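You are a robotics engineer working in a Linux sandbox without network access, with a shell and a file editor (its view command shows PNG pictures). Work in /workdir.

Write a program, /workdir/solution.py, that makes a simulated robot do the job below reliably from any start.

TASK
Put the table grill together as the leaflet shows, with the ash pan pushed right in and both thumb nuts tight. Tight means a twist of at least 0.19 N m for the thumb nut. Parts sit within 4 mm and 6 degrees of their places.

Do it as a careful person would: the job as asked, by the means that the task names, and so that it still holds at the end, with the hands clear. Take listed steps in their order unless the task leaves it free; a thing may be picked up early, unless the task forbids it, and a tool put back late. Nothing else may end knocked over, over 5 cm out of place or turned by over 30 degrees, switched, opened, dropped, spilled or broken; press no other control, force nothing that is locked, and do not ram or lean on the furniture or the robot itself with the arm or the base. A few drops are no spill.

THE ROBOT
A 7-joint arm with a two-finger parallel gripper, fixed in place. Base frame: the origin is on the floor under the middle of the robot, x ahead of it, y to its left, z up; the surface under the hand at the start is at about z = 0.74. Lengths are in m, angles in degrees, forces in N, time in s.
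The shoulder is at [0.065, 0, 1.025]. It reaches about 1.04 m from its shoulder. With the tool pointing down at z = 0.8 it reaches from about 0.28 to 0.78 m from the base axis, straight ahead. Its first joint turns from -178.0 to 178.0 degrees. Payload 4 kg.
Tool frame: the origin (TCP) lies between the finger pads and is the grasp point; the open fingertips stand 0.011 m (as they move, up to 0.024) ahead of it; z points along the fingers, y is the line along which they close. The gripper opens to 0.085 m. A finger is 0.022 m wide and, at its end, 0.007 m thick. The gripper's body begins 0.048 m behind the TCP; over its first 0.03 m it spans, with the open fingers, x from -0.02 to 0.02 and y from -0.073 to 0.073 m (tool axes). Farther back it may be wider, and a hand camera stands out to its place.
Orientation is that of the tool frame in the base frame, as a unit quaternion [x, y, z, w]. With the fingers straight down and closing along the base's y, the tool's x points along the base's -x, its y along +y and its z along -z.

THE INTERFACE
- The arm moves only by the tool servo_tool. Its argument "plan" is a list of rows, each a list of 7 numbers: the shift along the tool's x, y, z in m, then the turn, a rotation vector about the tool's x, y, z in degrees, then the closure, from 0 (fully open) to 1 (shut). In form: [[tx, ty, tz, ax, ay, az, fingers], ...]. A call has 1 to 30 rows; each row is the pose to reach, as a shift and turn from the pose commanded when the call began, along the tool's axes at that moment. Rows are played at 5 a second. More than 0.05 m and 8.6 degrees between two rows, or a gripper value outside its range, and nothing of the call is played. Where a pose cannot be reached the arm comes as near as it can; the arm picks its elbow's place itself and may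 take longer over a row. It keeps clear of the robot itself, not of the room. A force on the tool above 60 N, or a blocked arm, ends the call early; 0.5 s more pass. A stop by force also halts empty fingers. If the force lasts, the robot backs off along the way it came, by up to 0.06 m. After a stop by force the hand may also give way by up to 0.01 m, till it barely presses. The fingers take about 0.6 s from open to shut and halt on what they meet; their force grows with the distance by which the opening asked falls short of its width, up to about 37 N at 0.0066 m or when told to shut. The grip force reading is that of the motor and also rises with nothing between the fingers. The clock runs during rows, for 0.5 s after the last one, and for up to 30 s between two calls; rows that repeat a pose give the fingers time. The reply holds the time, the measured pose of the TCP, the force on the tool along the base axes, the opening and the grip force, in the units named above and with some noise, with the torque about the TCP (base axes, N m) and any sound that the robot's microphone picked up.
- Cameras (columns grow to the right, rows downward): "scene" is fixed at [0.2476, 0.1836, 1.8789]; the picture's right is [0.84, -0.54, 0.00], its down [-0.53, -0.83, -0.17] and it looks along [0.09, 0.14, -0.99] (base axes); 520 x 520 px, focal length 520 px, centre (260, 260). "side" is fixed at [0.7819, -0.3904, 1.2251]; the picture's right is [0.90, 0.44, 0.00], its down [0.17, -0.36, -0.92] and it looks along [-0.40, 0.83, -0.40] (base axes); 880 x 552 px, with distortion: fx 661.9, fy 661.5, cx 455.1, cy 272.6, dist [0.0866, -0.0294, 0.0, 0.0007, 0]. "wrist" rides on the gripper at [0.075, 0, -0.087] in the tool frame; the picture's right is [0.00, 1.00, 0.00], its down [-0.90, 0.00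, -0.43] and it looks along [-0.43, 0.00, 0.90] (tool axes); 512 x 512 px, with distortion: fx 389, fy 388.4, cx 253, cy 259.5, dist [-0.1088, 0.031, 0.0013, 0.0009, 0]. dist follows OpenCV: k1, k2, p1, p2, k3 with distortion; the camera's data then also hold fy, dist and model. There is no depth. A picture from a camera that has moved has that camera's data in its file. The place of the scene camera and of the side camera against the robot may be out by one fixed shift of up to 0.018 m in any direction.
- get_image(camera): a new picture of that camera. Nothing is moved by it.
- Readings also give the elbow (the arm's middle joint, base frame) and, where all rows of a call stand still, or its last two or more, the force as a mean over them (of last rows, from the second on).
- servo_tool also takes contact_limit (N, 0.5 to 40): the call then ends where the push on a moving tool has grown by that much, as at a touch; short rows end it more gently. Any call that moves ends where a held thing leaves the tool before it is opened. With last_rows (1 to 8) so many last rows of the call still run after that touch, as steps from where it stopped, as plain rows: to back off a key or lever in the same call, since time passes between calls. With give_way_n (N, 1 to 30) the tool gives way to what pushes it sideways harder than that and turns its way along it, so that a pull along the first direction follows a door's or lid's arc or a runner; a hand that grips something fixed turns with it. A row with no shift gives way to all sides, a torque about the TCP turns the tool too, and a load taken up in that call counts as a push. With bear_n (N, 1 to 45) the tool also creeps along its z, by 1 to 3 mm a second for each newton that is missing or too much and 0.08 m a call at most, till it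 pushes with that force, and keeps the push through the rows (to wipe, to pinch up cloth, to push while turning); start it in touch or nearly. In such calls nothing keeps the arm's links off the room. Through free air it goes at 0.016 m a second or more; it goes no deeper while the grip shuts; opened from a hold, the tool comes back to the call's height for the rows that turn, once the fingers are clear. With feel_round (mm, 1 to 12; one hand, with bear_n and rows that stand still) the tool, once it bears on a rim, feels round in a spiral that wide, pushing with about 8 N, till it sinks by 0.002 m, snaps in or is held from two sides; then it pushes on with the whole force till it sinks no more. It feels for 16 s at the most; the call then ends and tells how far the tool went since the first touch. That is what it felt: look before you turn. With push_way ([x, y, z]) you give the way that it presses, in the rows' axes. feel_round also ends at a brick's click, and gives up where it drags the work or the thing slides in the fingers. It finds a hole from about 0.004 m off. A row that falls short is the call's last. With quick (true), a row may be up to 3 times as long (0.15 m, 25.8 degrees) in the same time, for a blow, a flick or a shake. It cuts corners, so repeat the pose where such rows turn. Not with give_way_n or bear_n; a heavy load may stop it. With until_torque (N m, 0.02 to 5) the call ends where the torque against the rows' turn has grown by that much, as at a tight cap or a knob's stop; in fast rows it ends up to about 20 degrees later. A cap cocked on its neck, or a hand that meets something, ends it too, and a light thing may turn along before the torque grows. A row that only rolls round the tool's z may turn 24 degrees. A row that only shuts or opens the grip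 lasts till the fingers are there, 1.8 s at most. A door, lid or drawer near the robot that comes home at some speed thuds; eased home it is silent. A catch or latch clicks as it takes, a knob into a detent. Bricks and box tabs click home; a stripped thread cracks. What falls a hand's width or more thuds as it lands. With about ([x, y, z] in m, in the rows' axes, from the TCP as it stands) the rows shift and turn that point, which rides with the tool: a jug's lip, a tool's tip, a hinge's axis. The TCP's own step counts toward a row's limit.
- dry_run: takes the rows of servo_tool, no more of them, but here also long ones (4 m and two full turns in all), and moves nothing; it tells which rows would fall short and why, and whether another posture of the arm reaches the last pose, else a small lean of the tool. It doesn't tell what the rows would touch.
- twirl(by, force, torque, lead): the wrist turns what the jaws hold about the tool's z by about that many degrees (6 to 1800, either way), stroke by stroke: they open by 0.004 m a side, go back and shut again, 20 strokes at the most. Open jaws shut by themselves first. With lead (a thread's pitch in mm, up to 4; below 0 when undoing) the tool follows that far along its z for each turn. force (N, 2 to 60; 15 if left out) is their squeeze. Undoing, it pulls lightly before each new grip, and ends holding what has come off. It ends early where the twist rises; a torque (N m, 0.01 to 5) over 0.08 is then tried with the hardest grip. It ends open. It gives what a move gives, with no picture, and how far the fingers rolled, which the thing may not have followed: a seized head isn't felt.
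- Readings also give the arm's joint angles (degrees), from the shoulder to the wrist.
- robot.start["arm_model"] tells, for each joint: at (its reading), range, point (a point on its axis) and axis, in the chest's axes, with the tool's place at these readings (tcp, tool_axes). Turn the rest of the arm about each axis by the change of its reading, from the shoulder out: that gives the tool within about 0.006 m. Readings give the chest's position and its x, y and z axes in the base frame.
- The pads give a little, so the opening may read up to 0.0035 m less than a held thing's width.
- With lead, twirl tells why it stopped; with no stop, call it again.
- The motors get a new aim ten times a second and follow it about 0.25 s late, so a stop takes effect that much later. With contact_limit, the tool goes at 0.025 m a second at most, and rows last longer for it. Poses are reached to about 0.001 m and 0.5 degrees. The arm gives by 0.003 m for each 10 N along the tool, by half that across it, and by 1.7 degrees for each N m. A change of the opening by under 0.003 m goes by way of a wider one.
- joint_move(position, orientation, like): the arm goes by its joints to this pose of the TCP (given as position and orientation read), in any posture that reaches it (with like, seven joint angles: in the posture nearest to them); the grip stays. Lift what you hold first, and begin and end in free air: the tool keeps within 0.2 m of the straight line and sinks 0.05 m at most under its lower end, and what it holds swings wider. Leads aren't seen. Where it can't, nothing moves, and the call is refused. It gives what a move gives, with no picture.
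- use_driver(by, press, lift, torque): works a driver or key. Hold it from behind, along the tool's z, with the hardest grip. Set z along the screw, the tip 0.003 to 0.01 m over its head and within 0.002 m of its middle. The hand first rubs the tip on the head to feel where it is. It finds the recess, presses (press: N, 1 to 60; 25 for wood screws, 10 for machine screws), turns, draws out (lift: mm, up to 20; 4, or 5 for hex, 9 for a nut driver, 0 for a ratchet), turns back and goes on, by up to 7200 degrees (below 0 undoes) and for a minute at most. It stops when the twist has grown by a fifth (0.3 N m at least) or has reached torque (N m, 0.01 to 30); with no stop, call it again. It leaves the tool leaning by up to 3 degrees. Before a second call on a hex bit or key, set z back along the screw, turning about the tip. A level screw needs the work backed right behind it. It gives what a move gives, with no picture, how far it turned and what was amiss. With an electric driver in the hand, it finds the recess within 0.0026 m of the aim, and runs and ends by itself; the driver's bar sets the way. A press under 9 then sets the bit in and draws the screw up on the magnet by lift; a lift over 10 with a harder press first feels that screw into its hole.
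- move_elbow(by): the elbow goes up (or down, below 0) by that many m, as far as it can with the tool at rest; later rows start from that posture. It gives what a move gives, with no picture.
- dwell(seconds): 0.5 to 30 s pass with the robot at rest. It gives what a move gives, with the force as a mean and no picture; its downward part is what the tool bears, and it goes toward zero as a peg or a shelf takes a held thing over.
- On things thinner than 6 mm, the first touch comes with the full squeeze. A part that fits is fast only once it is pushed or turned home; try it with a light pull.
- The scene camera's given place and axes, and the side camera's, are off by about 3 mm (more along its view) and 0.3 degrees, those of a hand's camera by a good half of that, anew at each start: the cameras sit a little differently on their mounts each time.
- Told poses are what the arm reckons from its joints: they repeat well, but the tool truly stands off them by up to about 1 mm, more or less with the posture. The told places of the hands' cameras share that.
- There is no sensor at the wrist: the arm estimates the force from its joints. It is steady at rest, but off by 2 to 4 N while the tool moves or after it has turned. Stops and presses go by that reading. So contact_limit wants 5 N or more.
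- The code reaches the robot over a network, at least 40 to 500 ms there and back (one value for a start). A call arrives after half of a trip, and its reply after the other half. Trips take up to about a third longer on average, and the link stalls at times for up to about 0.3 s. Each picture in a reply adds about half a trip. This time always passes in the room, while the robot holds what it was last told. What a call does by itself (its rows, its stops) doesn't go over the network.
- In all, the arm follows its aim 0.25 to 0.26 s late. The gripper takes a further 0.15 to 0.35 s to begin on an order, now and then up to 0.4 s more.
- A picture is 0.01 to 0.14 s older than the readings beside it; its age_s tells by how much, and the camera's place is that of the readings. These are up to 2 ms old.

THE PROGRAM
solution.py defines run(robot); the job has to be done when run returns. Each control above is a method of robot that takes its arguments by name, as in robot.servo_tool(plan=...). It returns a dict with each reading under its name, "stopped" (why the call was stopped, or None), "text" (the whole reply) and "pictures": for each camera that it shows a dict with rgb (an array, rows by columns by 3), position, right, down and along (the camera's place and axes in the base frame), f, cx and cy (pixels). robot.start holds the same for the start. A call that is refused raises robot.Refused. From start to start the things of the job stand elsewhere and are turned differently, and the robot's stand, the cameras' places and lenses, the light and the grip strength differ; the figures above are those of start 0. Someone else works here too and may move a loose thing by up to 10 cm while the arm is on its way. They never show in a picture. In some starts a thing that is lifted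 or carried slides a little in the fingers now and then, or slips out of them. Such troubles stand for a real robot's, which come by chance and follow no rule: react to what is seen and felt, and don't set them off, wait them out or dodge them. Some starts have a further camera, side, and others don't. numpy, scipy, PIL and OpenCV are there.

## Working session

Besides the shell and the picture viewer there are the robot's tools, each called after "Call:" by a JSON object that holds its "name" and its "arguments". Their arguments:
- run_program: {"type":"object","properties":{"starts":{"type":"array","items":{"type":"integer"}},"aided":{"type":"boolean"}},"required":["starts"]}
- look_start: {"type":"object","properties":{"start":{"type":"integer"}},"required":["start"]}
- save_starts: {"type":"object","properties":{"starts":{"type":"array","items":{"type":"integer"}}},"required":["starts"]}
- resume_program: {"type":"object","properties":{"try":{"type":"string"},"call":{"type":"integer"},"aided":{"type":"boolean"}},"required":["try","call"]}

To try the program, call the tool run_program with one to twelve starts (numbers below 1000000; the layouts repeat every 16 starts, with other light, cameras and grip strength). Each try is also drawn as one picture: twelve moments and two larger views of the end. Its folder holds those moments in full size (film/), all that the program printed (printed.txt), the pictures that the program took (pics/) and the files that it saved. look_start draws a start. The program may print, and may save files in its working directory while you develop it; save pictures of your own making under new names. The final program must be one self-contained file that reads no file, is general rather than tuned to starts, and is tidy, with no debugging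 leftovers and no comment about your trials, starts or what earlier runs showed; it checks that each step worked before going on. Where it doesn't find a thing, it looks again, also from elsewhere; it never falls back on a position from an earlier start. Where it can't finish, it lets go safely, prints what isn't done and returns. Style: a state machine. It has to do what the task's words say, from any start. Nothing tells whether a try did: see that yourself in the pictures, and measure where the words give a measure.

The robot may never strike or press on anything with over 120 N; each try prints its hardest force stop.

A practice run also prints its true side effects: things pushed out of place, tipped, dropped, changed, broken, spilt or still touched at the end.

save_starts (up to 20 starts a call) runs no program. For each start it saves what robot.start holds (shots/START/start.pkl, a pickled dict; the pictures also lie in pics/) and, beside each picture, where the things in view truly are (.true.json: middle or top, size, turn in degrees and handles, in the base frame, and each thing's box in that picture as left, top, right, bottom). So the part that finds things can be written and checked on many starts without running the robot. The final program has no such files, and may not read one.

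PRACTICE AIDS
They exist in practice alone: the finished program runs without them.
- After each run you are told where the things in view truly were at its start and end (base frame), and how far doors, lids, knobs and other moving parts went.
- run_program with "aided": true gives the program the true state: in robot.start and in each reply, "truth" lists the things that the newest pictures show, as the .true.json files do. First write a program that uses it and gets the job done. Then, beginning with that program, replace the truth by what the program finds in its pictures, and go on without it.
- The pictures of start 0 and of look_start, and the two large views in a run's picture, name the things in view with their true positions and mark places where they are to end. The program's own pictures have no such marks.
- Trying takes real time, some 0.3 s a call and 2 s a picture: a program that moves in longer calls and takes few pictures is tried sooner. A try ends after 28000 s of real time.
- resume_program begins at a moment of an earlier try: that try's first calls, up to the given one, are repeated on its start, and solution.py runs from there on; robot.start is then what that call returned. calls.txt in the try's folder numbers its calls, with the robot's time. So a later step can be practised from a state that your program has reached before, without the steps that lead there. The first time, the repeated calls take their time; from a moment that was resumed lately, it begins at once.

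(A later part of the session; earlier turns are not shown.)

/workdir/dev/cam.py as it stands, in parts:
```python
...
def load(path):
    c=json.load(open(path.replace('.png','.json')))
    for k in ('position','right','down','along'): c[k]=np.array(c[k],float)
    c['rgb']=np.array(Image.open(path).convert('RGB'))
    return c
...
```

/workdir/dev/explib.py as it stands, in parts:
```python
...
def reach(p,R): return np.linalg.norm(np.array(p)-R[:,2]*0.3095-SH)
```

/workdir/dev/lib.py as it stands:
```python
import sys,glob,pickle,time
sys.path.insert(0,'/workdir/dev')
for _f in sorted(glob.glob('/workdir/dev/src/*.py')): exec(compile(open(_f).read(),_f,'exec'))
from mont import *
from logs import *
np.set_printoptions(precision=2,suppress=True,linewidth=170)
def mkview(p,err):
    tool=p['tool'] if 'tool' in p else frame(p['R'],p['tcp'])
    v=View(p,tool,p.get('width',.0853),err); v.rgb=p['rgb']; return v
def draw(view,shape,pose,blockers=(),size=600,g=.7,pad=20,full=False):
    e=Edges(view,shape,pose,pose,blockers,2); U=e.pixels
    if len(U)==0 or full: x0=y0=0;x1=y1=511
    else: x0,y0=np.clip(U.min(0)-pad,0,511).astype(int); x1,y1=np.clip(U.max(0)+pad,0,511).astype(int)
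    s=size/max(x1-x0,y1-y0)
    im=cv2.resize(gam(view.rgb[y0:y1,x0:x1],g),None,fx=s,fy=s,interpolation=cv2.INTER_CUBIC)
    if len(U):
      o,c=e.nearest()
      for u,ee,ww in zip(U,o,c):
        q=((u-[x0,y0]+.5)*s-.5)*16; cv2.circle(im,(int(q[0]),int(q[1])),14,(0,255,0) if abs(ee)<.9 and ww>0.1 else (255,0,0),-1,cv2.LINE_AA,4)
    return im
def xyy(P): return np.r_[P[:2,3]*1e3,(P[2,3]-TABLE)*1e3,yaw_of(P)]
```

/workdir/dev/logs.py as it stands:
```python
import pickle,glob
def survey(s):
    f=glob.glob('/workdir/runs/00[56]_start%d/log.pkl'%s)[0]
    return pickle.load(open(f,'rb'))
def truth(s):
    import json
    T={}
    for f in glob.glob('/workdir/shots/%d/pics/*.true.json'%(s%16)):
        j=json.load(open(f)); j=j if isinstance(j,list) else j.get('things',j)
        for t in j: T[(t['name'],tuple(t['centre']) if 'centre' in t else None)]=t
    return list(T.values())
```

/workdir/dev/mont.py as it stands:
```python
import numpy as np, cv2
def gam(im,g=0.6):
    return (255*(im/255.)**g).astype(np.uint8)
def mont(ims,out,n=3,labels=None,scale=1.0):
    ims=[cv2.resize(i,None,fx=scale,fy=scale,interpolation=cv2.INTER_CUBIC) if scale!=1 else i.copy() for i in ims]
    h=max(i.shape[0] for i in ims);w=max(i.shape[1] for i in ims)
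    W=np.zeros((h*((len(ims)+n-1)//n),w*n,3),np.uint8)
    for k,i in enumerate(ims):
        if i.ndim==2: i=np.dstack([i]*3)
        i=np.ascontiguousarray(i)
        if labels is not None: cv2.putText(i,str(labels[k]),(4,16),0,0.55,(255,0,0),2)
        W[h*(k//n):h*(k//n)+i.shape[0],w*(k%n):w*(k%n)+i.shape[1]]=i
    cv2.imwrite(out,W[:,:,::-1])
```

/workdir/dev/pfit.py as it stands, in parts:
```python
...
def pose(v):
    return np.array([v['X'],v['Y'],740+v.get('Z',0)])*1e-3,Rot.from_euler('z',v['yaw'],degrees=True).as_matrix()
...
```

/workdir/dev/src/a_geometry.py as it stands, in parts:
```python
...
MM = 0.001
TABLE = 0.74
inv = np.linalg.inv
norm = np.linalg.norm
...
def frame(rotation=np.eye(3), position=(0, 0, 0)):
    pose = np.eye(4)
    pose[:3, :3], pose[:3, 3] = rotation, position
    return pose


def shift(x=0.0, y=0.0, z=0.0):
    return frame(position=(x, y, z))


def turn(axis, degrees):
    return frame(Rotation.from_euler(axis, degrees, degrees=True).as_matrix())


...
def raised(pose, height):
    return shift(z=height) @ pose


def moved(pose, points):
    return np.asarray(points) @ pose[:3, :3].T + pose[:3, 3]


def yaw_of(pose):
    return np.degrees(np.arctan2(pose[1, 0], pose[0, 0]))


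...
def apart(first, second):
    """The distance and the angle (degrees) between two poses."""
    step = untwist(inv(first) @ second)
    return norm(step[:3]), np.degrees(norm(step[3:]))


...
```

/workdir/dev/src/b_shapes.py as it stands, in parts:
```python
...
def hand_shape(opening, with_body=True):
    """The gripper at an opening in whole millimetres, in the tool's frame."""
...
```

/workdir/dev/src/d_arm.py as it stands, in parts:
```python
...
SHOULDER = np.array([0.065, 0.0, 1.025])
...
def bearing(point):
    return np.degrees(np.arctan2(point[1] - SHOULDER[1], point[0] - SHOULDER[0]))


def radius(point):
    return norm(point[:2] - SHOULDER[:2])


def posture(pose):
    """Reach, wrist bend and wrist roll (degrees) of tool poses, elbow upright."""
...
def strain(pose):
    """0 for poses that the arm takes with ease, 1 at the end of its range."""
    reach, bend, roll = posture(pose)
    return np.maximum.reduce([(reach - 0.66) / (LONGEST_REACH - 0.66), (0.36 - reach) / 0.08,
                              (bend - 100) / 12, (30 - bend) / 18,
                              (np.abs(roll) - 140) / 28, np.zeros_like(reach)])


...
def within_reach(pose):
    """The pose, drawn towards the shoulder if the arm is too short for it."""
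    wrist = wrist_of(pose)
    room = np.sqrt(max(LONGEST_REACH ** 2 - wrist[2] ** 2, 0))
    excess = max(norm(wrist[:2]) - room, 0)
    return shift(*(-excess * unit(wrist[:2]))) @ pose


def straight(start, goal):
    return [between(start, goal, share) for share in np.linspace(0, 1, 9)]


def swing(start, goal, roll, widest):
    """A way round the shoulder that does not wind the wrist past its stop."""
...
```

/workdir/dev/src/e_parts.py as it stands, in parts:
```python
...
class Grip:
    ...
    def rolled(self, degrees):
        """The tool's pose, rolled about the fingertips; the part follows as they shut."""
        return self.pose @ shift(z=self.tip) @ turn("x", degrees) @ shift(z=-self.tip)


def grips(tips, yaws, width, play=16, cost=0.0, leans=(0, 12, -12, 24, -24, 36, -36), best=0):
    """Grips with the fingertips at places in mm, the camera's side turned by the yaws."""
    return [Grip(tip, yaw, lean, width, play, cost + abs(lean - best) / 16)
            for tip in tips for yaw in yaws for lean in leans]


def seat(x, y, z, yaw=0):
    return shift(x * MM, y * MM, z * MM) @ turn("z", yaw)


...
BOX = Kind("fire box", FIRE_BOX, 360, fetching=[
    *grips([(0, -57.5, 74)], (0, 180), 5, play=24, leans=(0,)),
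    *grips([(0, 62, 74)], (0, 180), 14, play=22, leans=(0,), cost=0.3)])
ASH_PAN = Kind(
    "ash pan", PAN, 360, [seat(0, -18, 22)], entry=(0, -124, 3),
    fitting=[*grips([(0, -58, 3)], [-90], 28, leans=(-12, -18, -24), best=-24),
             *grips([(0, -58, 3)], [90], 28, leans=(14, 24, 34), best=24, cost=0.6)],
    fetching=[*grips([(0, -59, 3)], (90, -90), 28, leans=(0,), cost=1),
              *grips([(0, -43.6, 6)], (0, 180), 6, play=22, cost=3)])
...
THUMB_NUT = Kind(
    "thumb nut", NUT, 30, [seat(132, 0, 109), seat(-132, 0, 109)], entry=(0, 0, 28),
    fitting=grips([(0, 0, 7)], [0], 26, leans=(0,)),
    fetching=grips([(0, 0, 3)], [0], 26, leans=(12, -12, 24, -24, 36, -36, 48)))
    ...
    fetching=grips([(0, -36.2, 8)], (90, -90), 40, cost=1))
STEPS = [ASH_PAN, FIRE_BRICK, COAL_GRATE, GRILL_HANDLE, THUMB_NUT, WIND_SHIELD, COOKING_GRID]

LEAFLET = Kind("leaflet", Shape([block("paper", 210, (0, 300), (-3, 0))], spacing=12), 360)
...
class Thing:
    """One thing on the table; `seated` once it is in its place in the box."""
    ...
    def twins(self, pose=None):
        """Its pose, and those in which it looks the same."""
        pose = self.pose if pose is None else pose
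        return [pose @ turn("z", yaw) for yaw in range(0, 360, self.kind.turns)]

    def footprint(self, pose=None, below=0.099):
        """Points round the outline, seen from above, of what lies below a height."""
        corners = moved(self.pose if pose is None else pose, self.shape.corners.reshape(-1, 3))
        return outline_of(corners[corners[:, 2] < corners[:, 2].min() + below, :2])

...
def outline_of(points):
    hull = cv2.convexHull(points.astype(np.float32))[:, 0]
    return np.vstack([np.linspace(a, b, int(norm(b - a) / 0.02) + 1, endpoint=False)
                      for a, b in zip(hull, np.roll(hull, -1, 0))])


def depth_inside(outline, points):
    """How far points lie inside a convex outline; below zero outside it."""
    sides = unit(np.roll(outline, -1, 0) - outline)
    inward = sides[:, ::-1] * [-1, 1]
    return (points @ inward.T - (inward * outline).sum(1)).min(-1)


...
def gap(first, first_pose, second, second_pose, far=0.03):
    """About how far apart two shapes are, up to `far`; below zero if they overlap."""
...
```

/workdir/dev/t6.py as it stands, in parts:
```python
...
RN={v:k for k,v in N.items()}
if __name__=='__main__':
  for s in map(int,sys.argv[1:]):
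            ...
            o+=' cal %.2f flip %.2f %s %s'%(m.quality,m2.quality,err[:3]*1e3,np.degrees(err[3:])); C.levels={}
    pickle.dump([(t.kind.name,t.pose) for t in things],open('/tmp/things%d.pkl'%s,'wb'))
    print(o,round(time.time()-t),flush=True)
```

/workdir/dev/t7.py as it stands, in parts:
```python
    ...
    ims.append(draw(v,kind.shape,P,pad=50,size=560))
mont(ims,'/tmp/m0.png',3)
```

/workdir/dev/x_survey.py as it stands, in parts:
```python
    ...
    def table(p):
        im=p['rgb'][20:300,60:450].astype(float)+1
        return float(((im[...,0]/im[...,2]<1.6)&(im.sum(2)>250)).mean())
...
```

```bash
cd /workdir/dev
cat > src/f_plan.py <<'E'
# --------------------------------------------------------------------- planning

APPROACH = 0.085


def backed_off(tool, distance=APPROACH):
    return tool @ shift(z=-distance)


def effort(*poses):
    """A price for the hardest of some tool poses; infinite out of reach."""
    worst = np.max([strain(pose) for pose in poses], axis=0)
    return np.where(worst < 0.95, 1.5 * worst ** 2, np.inf)


def hand_gap(tool, opening, shape, pose):
    return gap(hand_shape(round(opening / MM)), tool, shape, pose)


@functools.lru_cache(maxsize=None)
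def seatings(kind, index):
    """The grips that fit into the box at a seat, each with the part's pose in the box."""
    earlier = [(FIRE_BOX, np.eye(4))] + [
        (other.shape, place) for other in STEPS[:STEPS.index(kind)] for place in other.seats]
    return [(grip, place) for grip in kind.fitting for place in Thing(kind, kind.seats[index]).twins()
            if all(hand_gap(raised(place, kind.short) @ grip.pose, grip.width + LETTING_GO, *other) > MM
                   for other in earlier)]


def rectangle_gap(points, half, front, back):
    """How far points (complex numbers) are outside a rectangle of the box's frame."""
    x, y = np.abs(points.real) - half, np.maximum(front - points.imag, points.imag - back)
    return np.hypot(np.maximum(x, 0), np.maximum(y, 0)) + np.minimum(np.maximum(x, y), 0)


def level_poses(places):
    """Poses on the table for an array of x, y and yaw."""
    poses = np.tile(np.eye(4), (*places.shape[:-1], 1, 1))
    cos, sin = np.cos(np.radians(places[..., 2])), np.sin(np.radians(places[..., 2]))
    poses[..., 0, 0], poses[..., 0, 1], poses[..., 1, 0], poses[..., 1, 1] = cos, -sin, sin, cos
    poses[..., :2, 3], poses[..., 2, 3] = places[..., :2], TABLE
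    return poses


def hindrance(ways, thing):
    """For ways of the box: whether a thing is in the way of it or of the pan, and how cramped it ends."""
    outline = thing.footprint(below=0.01 if thing.kind is LEAFLET else 1)
    outline = np.vstack([outline, thing.pose[:2, 3]]) @ [1, 1j]
    local = (outline - (ways[..., :2] @ [1, 1j])[..., None]) * np.exp(-1j * np.radians(ways[..., 2:]))
    body = rectangle_gap(local, 0.105, -0.06, 0.068).min(-1)
    blocked = body.min(-1) < np.minimum(0.014, body[..., 0] - 0.001)
    end = local[..., -1, :]
    if thing.kind is not ASH_PAN and thing.height() > 0.019:
        length = 0.37 if thing.height() > 0.035 else 0.25
        blocked |= np.minimum(rectangle_gap(end, 0.075, -0.2, 0), rectangle_gap(end, 0.04, -length, 0)).min(-1) < 0.012
    room = np.minimum(rectangle_gap(end, 0.105, -0.06, 0.068), rectangle_gap(end, 0.19, -0.03, 0.03))
    if thing.kind is LEAFLET:
        swept = rectangle_gap(local, 0.168, -0.018, 0.018).min((-1, -2))
        return blocked | (swept < 0.004) & (np.ptp(ways, axis=-2).max(-1) > 0), np.clip(1 - room.min(-1) / 0.06, 0, 1) * 3
    return blocked, np.clip(1 - room[..., -1] / 0.085, 0, 1) * 2


class Scene:
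    """What is known to stand on the table, and what the hand can do among it."""

    def __init__(self):
        self.things = []
        self.box = self.table = self.box_way = None

    def others(self, thing):
        return [other for other in self.things if other is not thing]

    def loose(self, kind=None):
        return [thing for thing in self.things if thing.kind.seats and not thing.seated and kind in (None, thing.kind)]

    def clear(self, shape, pose, ignored=None, extra=0.0):
        """Whether a shape at this pose keeps its distance from the table and from things."""
        if moved(pose, shape.points)[:, 2].min() < TABLE + MM + extra:
            return False
        return all(gap(shape, pose, thing.shape, thing.pose) > extra + (
            0.012 if thing.kind is LEAFLET else MM if thing.seated else 0.004) for thing in self.others(ignored))

    def hand_clear(self, tool, opening, ignored=None, extra=0.0):
        return self.clear(hand_shape(round(opening / MM)), tool, ignored, extra)

    def can_pick(self, thing, grip, tool):
        return (all(self.hand_clear(backed_off(tool, back), grip.opening, thing) and
                    hand_gap(backed_off(tool, back), grip.opening, thing.shape, thing.pose) > MM
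                    for back in (0, 0.025, 0.055, APPROACH))
                and self.hand_clear(tool, grip.width, thing))

    def pickups(self, thing, choice, pose=None):
        """Ways to take a thing that are in reach, as (cost, grip, its pose, roll), cheapest first."""
        ways = [(grip, twin, roll) for grip in choice for twin in thing.twins(pose) for roll in thing.kind.rolls]
        tools = np.array([twin @ grip.rolled(roll) for grip, twin, roll in ways]).reshape(-1, 4, 4)
        costs = effort(tools, backed_off(tools, 0.03)) + np.abs(posture(tools)[2]) / 400
        options = [(cost + way[0].cost + abs(way[2]) / 7, *way) for cost, way in zip(costs, ways) if cost < np.inf]
        return sorted(options, key=lambda option: option[0])

    def pickup(self, thing, choice, surcharge=None):
        """The cheapest way to take a thing with the hand clear of the rest, or None."""
        options = [(cost + (surcharge[grip] if surcharge else 0), grip, twin, roll)
                   for cost, grip, twin, roll in self.pickups(thing, choice)]
        for cost, grip, twin, roll in sorted(options, key=lambda option: option[0]):
            if self.can_pick(thing, grip, twin @ grip.rolled(roll)):
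                return cost, grip, twin, roll
        return None

    def seating_cost(self, thing, place, held, opening):
        """The price of putting a part, held like this, at a pose in the box; infinite if it can't be done."""
        kind = thing.kind
        tools = [self.box.pose @ shift(*offset) @ place @ inv(held) for offset in (kind.short * UP, kind.entry)]
        if not all(self.hand_clear(tool, opening, thing, -0.5 * MM) for tool in tools):
            return np.inf
        return float(effort(*tools)) + abs(posture(tools[0])[2]) / (60 if kind is THUMB_NUT else 400)

    def usable_grips(self, thing, index):
        """The grips with which a part can be seated, with their prices."""
        prices = {}
        for grip, place in seatings(thing.kind, index):
            cost = self.seating_cost(thing, place, inv(grip.pose), grip.width + LETTING_GO)
            if cost < prices.get(grip, np.inf):
                prices[grip] = cost
        return prices

    def free_spot(self, thing, held, opening, wanted):
        """A pose on the table where the held part can be set down and taken up with a wanted grip."""
        near = thing.pose[:2, 3]
        low, high = self.table.min(0), self.table.max(0)
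        places = np.array(list(itertools.product(*(np.arange(a, b, 0.025) for a, b in zip(low, high)), range(0, 360, 20))))
        places = places[depth_inside(self.table, places[:, :2]) > 0.015]
        poses = level_poses(places)
        tools = poses @ inv(held)
        costs = effort(tools, raised(tools, 0.05)) + 4 * norm(places[:, :2] - near, axis=1)
        costs += np.min([effort(poses @ turn("z", yaw) @ grip.pose) + grip.cost
                         for grip in wanted for yaw in range(0, 360, max(thing.kind.turns, 180))], axis=0)
        outline = thing.footprint(np.eye(4))
        outlines = outline @ poses[:, :2, :2].transpose(0, 2, 1) + places[:, None, :2]
        costs[depth_inside(self.table, outlines).min(1) < 0] = np.inf
        for other in self.others(thing):
            inside = -depth_inside(other.footprint(below=1), outlines).max(1)
            around = other.footprint(below=1).mean(0) - places[:, :2]
            covered = depth_inside(outline, np.einsum("nji,nj->ni", poses[:, :2, :2], around)) > 0
            room = 0.06 if other.kind in (BOX, LEAFLET) else 0.04
            costs += np.where((inside < 0.015) | covered, np.inf, 30 * np.maximum(room - inside, 0))
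        for k in np.argsort(costs)[:600]:
            there = Thing(thing.kind, poses[k])
            if costs[k] == np.inf or (self.box_way is not None and hindrance(self.box_way, there)[0]):
                continue
            if self.hand_clear(tools[k], opening, thing) and any(
                    self.can_take_at(thing, there.pose, grip, twin) for _, grip, twin, roll in
                    self.pickups(thing, wanted, there.pose)[:6] if not roll):
                return there.pose
        return None

    def can_take_at(self, thing, pose, grip, twin):
        before, thing.pose = thing.pose, pose
        possible = self.can_pick(thing, grip, twin @ grip.pose)
        thing.pose = before
        return possible

    def box_plans(self):
        """Ways to slide the box to where all can be fitted, as (way, grip, things in the way), best first."""
        start = np.r_[self.box.pose[:2, 3], yaw_of(self.box.pose)]
        shifts = np.arange(-6, 7) * 0.03
        moves = np.array(list(itertools.product(shifts, shifts, np.arange(-15, 16) * 10.0)))
        poses = level_poses(start + moves)
        feet = poses[:, :2, :2] @ [[0.09, 0.09, -0.09, -0.09], [0.05, -0.05, 0.05, -0.05]] + poses[:, :2, 3:]
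        kept = (depth_inside(self.table, feet.transpose(0, 2, 1)).min(1) > 0.005) | ~moves.any(1)
        moves, poses = moves[kept], poses[kept]
        costs = 2.0 * moves.any(1) + 10 * norm(moves[:, :2], axis=1) + np.abs(moves[:, 2]) / 90
        for kind in STEPS:
            for index in range(len(kind.seats)):
                costs += np.min([effort(poses @ place @ grip.pose, poses @ shift(*kind.entry) @ place @ grip.pose)
                                 + grip.cost for grip, place in seatings(kind, index)], axis=0)
                kept = costs < np.inf
                moves, poses, costs = moves[kept], poses[kept], costs[kept]
        share = np.linspace(0, 1, 17)
        early, late = np.minimum(2 * share, 1), np.maximum(2 * share - 1, 0)
        orders = np.array([[share, share, share], [early, early, late], [late, late, early]]).transpose(0, 2, 1)
        ways = (start + moves[:, None, None] * orders).reshape(-1, len(share), 3)
        costs = (costs[:, None] + [0, 0.2, 0.2]).ravel()
        blockers = {}
        for thing in self.others(self.box):
            blockers[thing], cramped = hindrance(ways, thing)
            costs += cramped + np.where(blockers[thing], np.inf if thing.kind is LEAFLET else 3.0, 0)
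        for k in np.argsort(costs)[:np.isfinite(costs).sum()]:
            in_the_way = [thing for thing, blocked in blockers.items() if blocked[k]]
            grip = self.box_grip(ways[k]) if np.ptp(ways[k], axis=0).any() else None
            if grip or not np.ptp(ways[k], axis=0).any():
                yield ways[k], grip, in_the_way

    def box_grip(self, way):
        """The grip by which the box can be led along a way, or None."""
        options = []
        for grip in BOX.grips:
            tools = level_poses(way) @ grip.pose
            cost = effort(*tools, backed_off(tools[0], 0.04), backed_off(tools[-1], 0.04)) + grip.cost
            if cost < np.inf and np.abs(np.diff(posture(tools)[2])).max() < 90 and all(
                    self.hand_clear(tool, grip.opening, self.box) for tool in tools[::4]):
                options.append((cost, grip))
        return min(options, key=lambda option: option[0])[1] if options else None

    def route(self, start, roll, goal, opening, thing=None, held=None):
        """The lowest way from one tool pose to another that keeps hand and load clear, as legs."""
        def free(way, extra):
            return all(self.hand_clear(tool, opening, thing, extra) and
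                       (held is None or self.clear(thing.shape, tool @ held, thing, extra)) for tool in way)

        lowest = max(start[2, 3], goal[2, 3])
        for height, widest in itertools.product(np.arange(lowest, max(lowest, TABLE + 0.33) + 0.01, 0.03), (0.7, 0.55)):
            ends = [within_reach(raised(pose, height - pose[2, 3])) for pose in (start, goal)]
            way = swing(*ends, roll, widest)
            if free(way, 0.012):
                break
        legs = [straight(start, ends[0]), way, straight(ends[1], goal)]
        return [leg for leg in legs if len(leg) > 9 or apart(leg[0], leg[-1])[0] > 0.002]
E
sed -i 's/^STEPS = \[/LETTING_GO = 7 * MM\nSTEPS = [/' src/e_parts.py
cat > t8.py <<'E'
from t6 import *
KN={k.name:k for k in STEPS+[BOX,LEAFLET]}
def scene_of(s):
    S=Scene(); S.things=[Thing(KN[n],P) for n,P in pickle.load(open('/tmp/things%d.pkl'%s,'rb'))]; S.box=S.things[0]; S.box.seated=True
    S.table=outline_of(np.vstack([t.footprint(below=.01 if t.kind is LEAFLET else .099) for t in S.things])); return S
def plot(S,way=None,old=None):
    im=np.full((420,560,3),255,np.uint8); b=bearing(S.box.pose[:3,3]) if old is None else old
    R=turn('z',90-b)[:2,:2]
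    def px(p): q=(p-SHOULDER[:2])@R.T; return np.c_[280+q[:,0]*420,470-q[:,1]*420].astype(np.int32)
    cv2.polylines(im,[px(S.table)],True,(200,200,200)); cv2.circle(im,(280,470),int(.71*420),(200,200,255))
    for t in S.things:
        for c in moved(t.pose,t.shape.corners): cv2.polylines(im,[px(cv2.convexHull(c[:,:2].astype(np.float32))[:,0])],True,(0,0,0))
    if way is not None:
        P=level_poses(way)[-1]
        for c in list(moved(P,FIRE_BOX.corners))+list(moved(P@seat(0,-142,0),PAN.corners)): cv2.polylines(im,[px(cv2.convexHull(c[:,:2].astype(np.float32))[:,0])],True,(255,0,0))
    return im
if __name__=='__main__':
  for k in STEPS:
    for i in range(len(k.seats)): print(k.name,i,len(seatings(k,i)),'of',len(k.fitting)*360//k.turns,[(k.fitting.index(g),round(yaw_of(p))) for g,p in seatings(k,i)][:14])
  ims=[]
  for s in map(int,sys.argv[1:]):
    S=scene_of(s); t=time.time(); way,grip,bl=next(S.box_plans()); o='%d %.1fs move %s grip %s blockers %s |'%(s,time.time()-t,(way[-1]-way[0])*[100,100,1],BOX.grips.index(grip) if grip else None,[b.kind.name for b in bl])
    ims.append(plot(S,way)); S.box.pose=level_poses(way)[-1]
    for b in bl: b.pose=raised(b.pose,-1)
    for k in STEPS:
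        for i in range(len(k.seats)):
            th=S.loose(k)[0]; pr=S.usable_grips(th,i)
            if th in bl: o+=' moved'
            elif not pr: o+=' NOSEAT(%s)'%k.name
            else:
                p=S.pickup(th,list(pr),pr)
                if p: o+=' %s:%.1f%s'%(k.name[-4:],p[0],'r%d'%p[3] if p[3] else '')
                else:
                    p=S.pickup(th,k.grips)
                    if not p: o+=' NOPICK(%s r%.2f)'%(k.name,radius(th.pose[:3,3]))
                    else: 
                        sp=S.free_spot(th,inv(p[1].pose),p[1].opening,list(pr)); o+=' %s:STAGE(l%d r%d %s)'%(k.name[-4:],p[1].lean,p[3],'NOSPOT' if sp is None else '%.2f'%norm(sp[:2,3]-th.pose[:2,3]))
            th.seated=True; th.pose=S.box.pose@k.seats[i]
    print(o,round(time.time()-t),flush=True)
  mont(ims,'/tmp/m0.png',4,labels=sys.argv[1:],scale=.85)
E
python3 t8.py $(seq 16 31)
```

```text
ash pan 0 6 of 6 [(0, 0), (1, 0), (2, 0), (3, 0), (4, 0), (5, 0)]
fire brick 0 4 of 4 [(0, 0), (0, 180), (1, 0), (1, 180)]
fire brick 1 4 of 4 [(0, 0), (0, 180), (1, 0), (1, 180)]
coal grate 0 12 of 12 [(0, 0), (0, 180), (1, 0), (1, 180), (2, 0), (2, 180), (3, 0), (3, 180), (4, 0), (4, 180), (5, 0), (5, 180)]
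handle 0 9 of 9 [(0, 0), (1, 0), (2, 0), (3, 0), (4, 0), (5, 0), (6, 0), (7, 0), (8, 0)]
handle 1 9 of 9 [(0, 180), (1, 180), (2, 180), (3, 180), (4, 180), (5, 180), (6, 180), (7, 180), (8, 180)]
thumb nut 0 12 of 12 [(0, 0), (0, 30), (0, 60), (0, 90), (0, 120), (0, 150), (0, 180), (0, -150), (0, -120), (0, -90), (0, -60), (0, -30)]
thumb nut 1 12 of 12 [(0, 0), (0, 30), (0, 60), (0, 90), (0, 120), (0, 150), (0, 180), (0, -150), (0, -120), (0, -90), (0, -60), (0, -30)]
wind shield 0 6 of 6 [(0, 0), (1, 0), (2, 0), (3, 0), (4, 0), (5, 0)]
cooking grid 0 16 of 24 [(0, 0), (1, 0), (2, 0), (3, 0), (4, 0), (5, 0), (6, 0), (6, 180), (7, 0), (8, 0), (8, 180), (9, 0), (9, 180), (10, 0)]
16 0.9s move [0. 0. 0.] grip None blockers [] | NOPICK(ash pan r0.61) rick:0.0 rick:0.2 rate:0.1 ndle:0.9 ndle:1.3  nut:0.2  nut:0.4 ield:4.0r-16 grid:1.7 2
17 0.4s move [ -18.   -9. -100.] grip 2 blockers ['coal grate'] |  pan:1.0 rick:0.2 rick:0.2 moved ndle:1.3 ndle:2.1  nut:0.2  nut:0.2 ield:1.5 grid:STAGE(l24 r0 0.11) 3
18 0.8s move [  -3.  -12. -100.] grip 2 blockers ['handle'] |  pan:1.1 rick:0.4 rick:STAGE(l24 r0 0.37) rate:0.3 moved ndle:0.7  nut:0.4  nut:0.1 ield:0.4 grid:STAGE(l36 r0 0.16) 4
19 1.7s move [ 6.  0. 30.] grip 0 blockers [] |  pan:1.1 rick:0.3 rick:0.3 rate:0.1 ndle:1.6 ndle:0.5  nut:0.3  nut:0.3 ield:3.1r-16 grid:1.6 2
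20 0.9s move [  -6.   -6. -150.] grip 2 blockers [] |  pan:0.9 rick:0.7 rick:0.2 rate:0.3 ndle:1.1 ndle:0.5  nut:0.6  nut:0.3 ield:STAGE(l0 r22 0.23) grid:2.1 3
21 0.8s move [-12.   3. -90.] grip 1 blockers [] |  pan:1.0 rick:2.3r-8 rick:STAGE(l0 r0 0.10) rate:0.2 ndle:0.7 ndle:0.5  nut:0.2  nut:0.2 ield:0.5 grid:1.3 2
22 1.4s move [  3.   0. -40.] grip 0 blockers [] |  pan:2.5 rick:0.3 rick:1.1 rate:0.2 ndle:1.2 ndle:0.5  nut:0.3  nut:1.4 ield:1.2 grid:1.5 2
23 0.4s move [  0.  -3. -50.] grip 0 blockers [] |  pan:1.3 rick:1.5r8 rick:1.3 rate:0.2 ndle:1.4 ndle:2.4  nut:0.4  nut:0.1 ield:STAGE(l-24 r-22 0.16) grid:2.8 3
24 1.4s move [  -6.   -3. -140.] grip 2 blockers ['handle'] | NOPICK(ash pan r0.46) rick:0.2 rick:0.2 rate:0.3 ndle:1.1 moved  nut:0.5  nut:0.5 ield:1.0 grid:0.4 2
25 0.9s move [ 0. -3. 20.] grip 0 blockers ['handle'] | NOPICK(ash pan r0.64) rick:0.1 rick:STAGE(l12 r0 0.19) rate:0.2 ndle:1.1 moved  nut:0.2  nut:0.3 ield:1.9r-8 grid:0.4 2
26 0.8s move [ -3.  -9. -60.] grip 0 blockers ['ash pan'] | moved rick:0.6 rick:1.3r-8 rate:0.2 NOPICK(handle r0.42) ndle:1.2  nut:0.7  nut:0.2 ield:STAGE(l36 r0 0.25) grid:0.4 4
27 1.5s move [ -3. -15. -40.] grip 0 blockers ['handle'] |  pan:2.1 rick:0.5 rick:0.1 rate:0.2 moved ndle:0.5  nut:0.1  nut:0.4 ield:STAGE(l0 r22 0.14) grid:STAGE(l36 r0 0.15) 6
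28 1.0s move [  0.   0. -10.] grip 0 blockers [] |  pan:1.4 rick:0.1 rick:0.2 rate:0.5 ndle:1.5 ndle:1.4  nut:0.2  nut:0.2 ield:2.6r-8 grid:STAGE(l36 r0 0.15) 4
29 0.7s move [ 0. -3. 60.] grip 0 blockers [] |  pan:1.8 rick:STAGE(l12 r0 0.29) rick:0.3 rate:1.0 ndle:1.1 ndle:1.4  nut:0.6  nut:0.2 ield:0.4 grid:STAGE(l24 r0 0.18) 5
30 2.8s move [0. 0. 0.] grip None blockers [] |  pan:1.4 rick:1.2 rick:0.4 rate:0.4 ndle:1.5 ndle:1.1  nut:0.0  nut:0.4 ield:2.0 grid:0.3 4
31 2.5s move [ 6. -6. 20.] grip 0 blockers [] |  pan:3.7 rick:0.2 rick:0.8 rate:0.2 ndle:0.6 ndle:0.3  nut:0.1  nut:0.2 ield:4.3r16 grid:0.6 3
```

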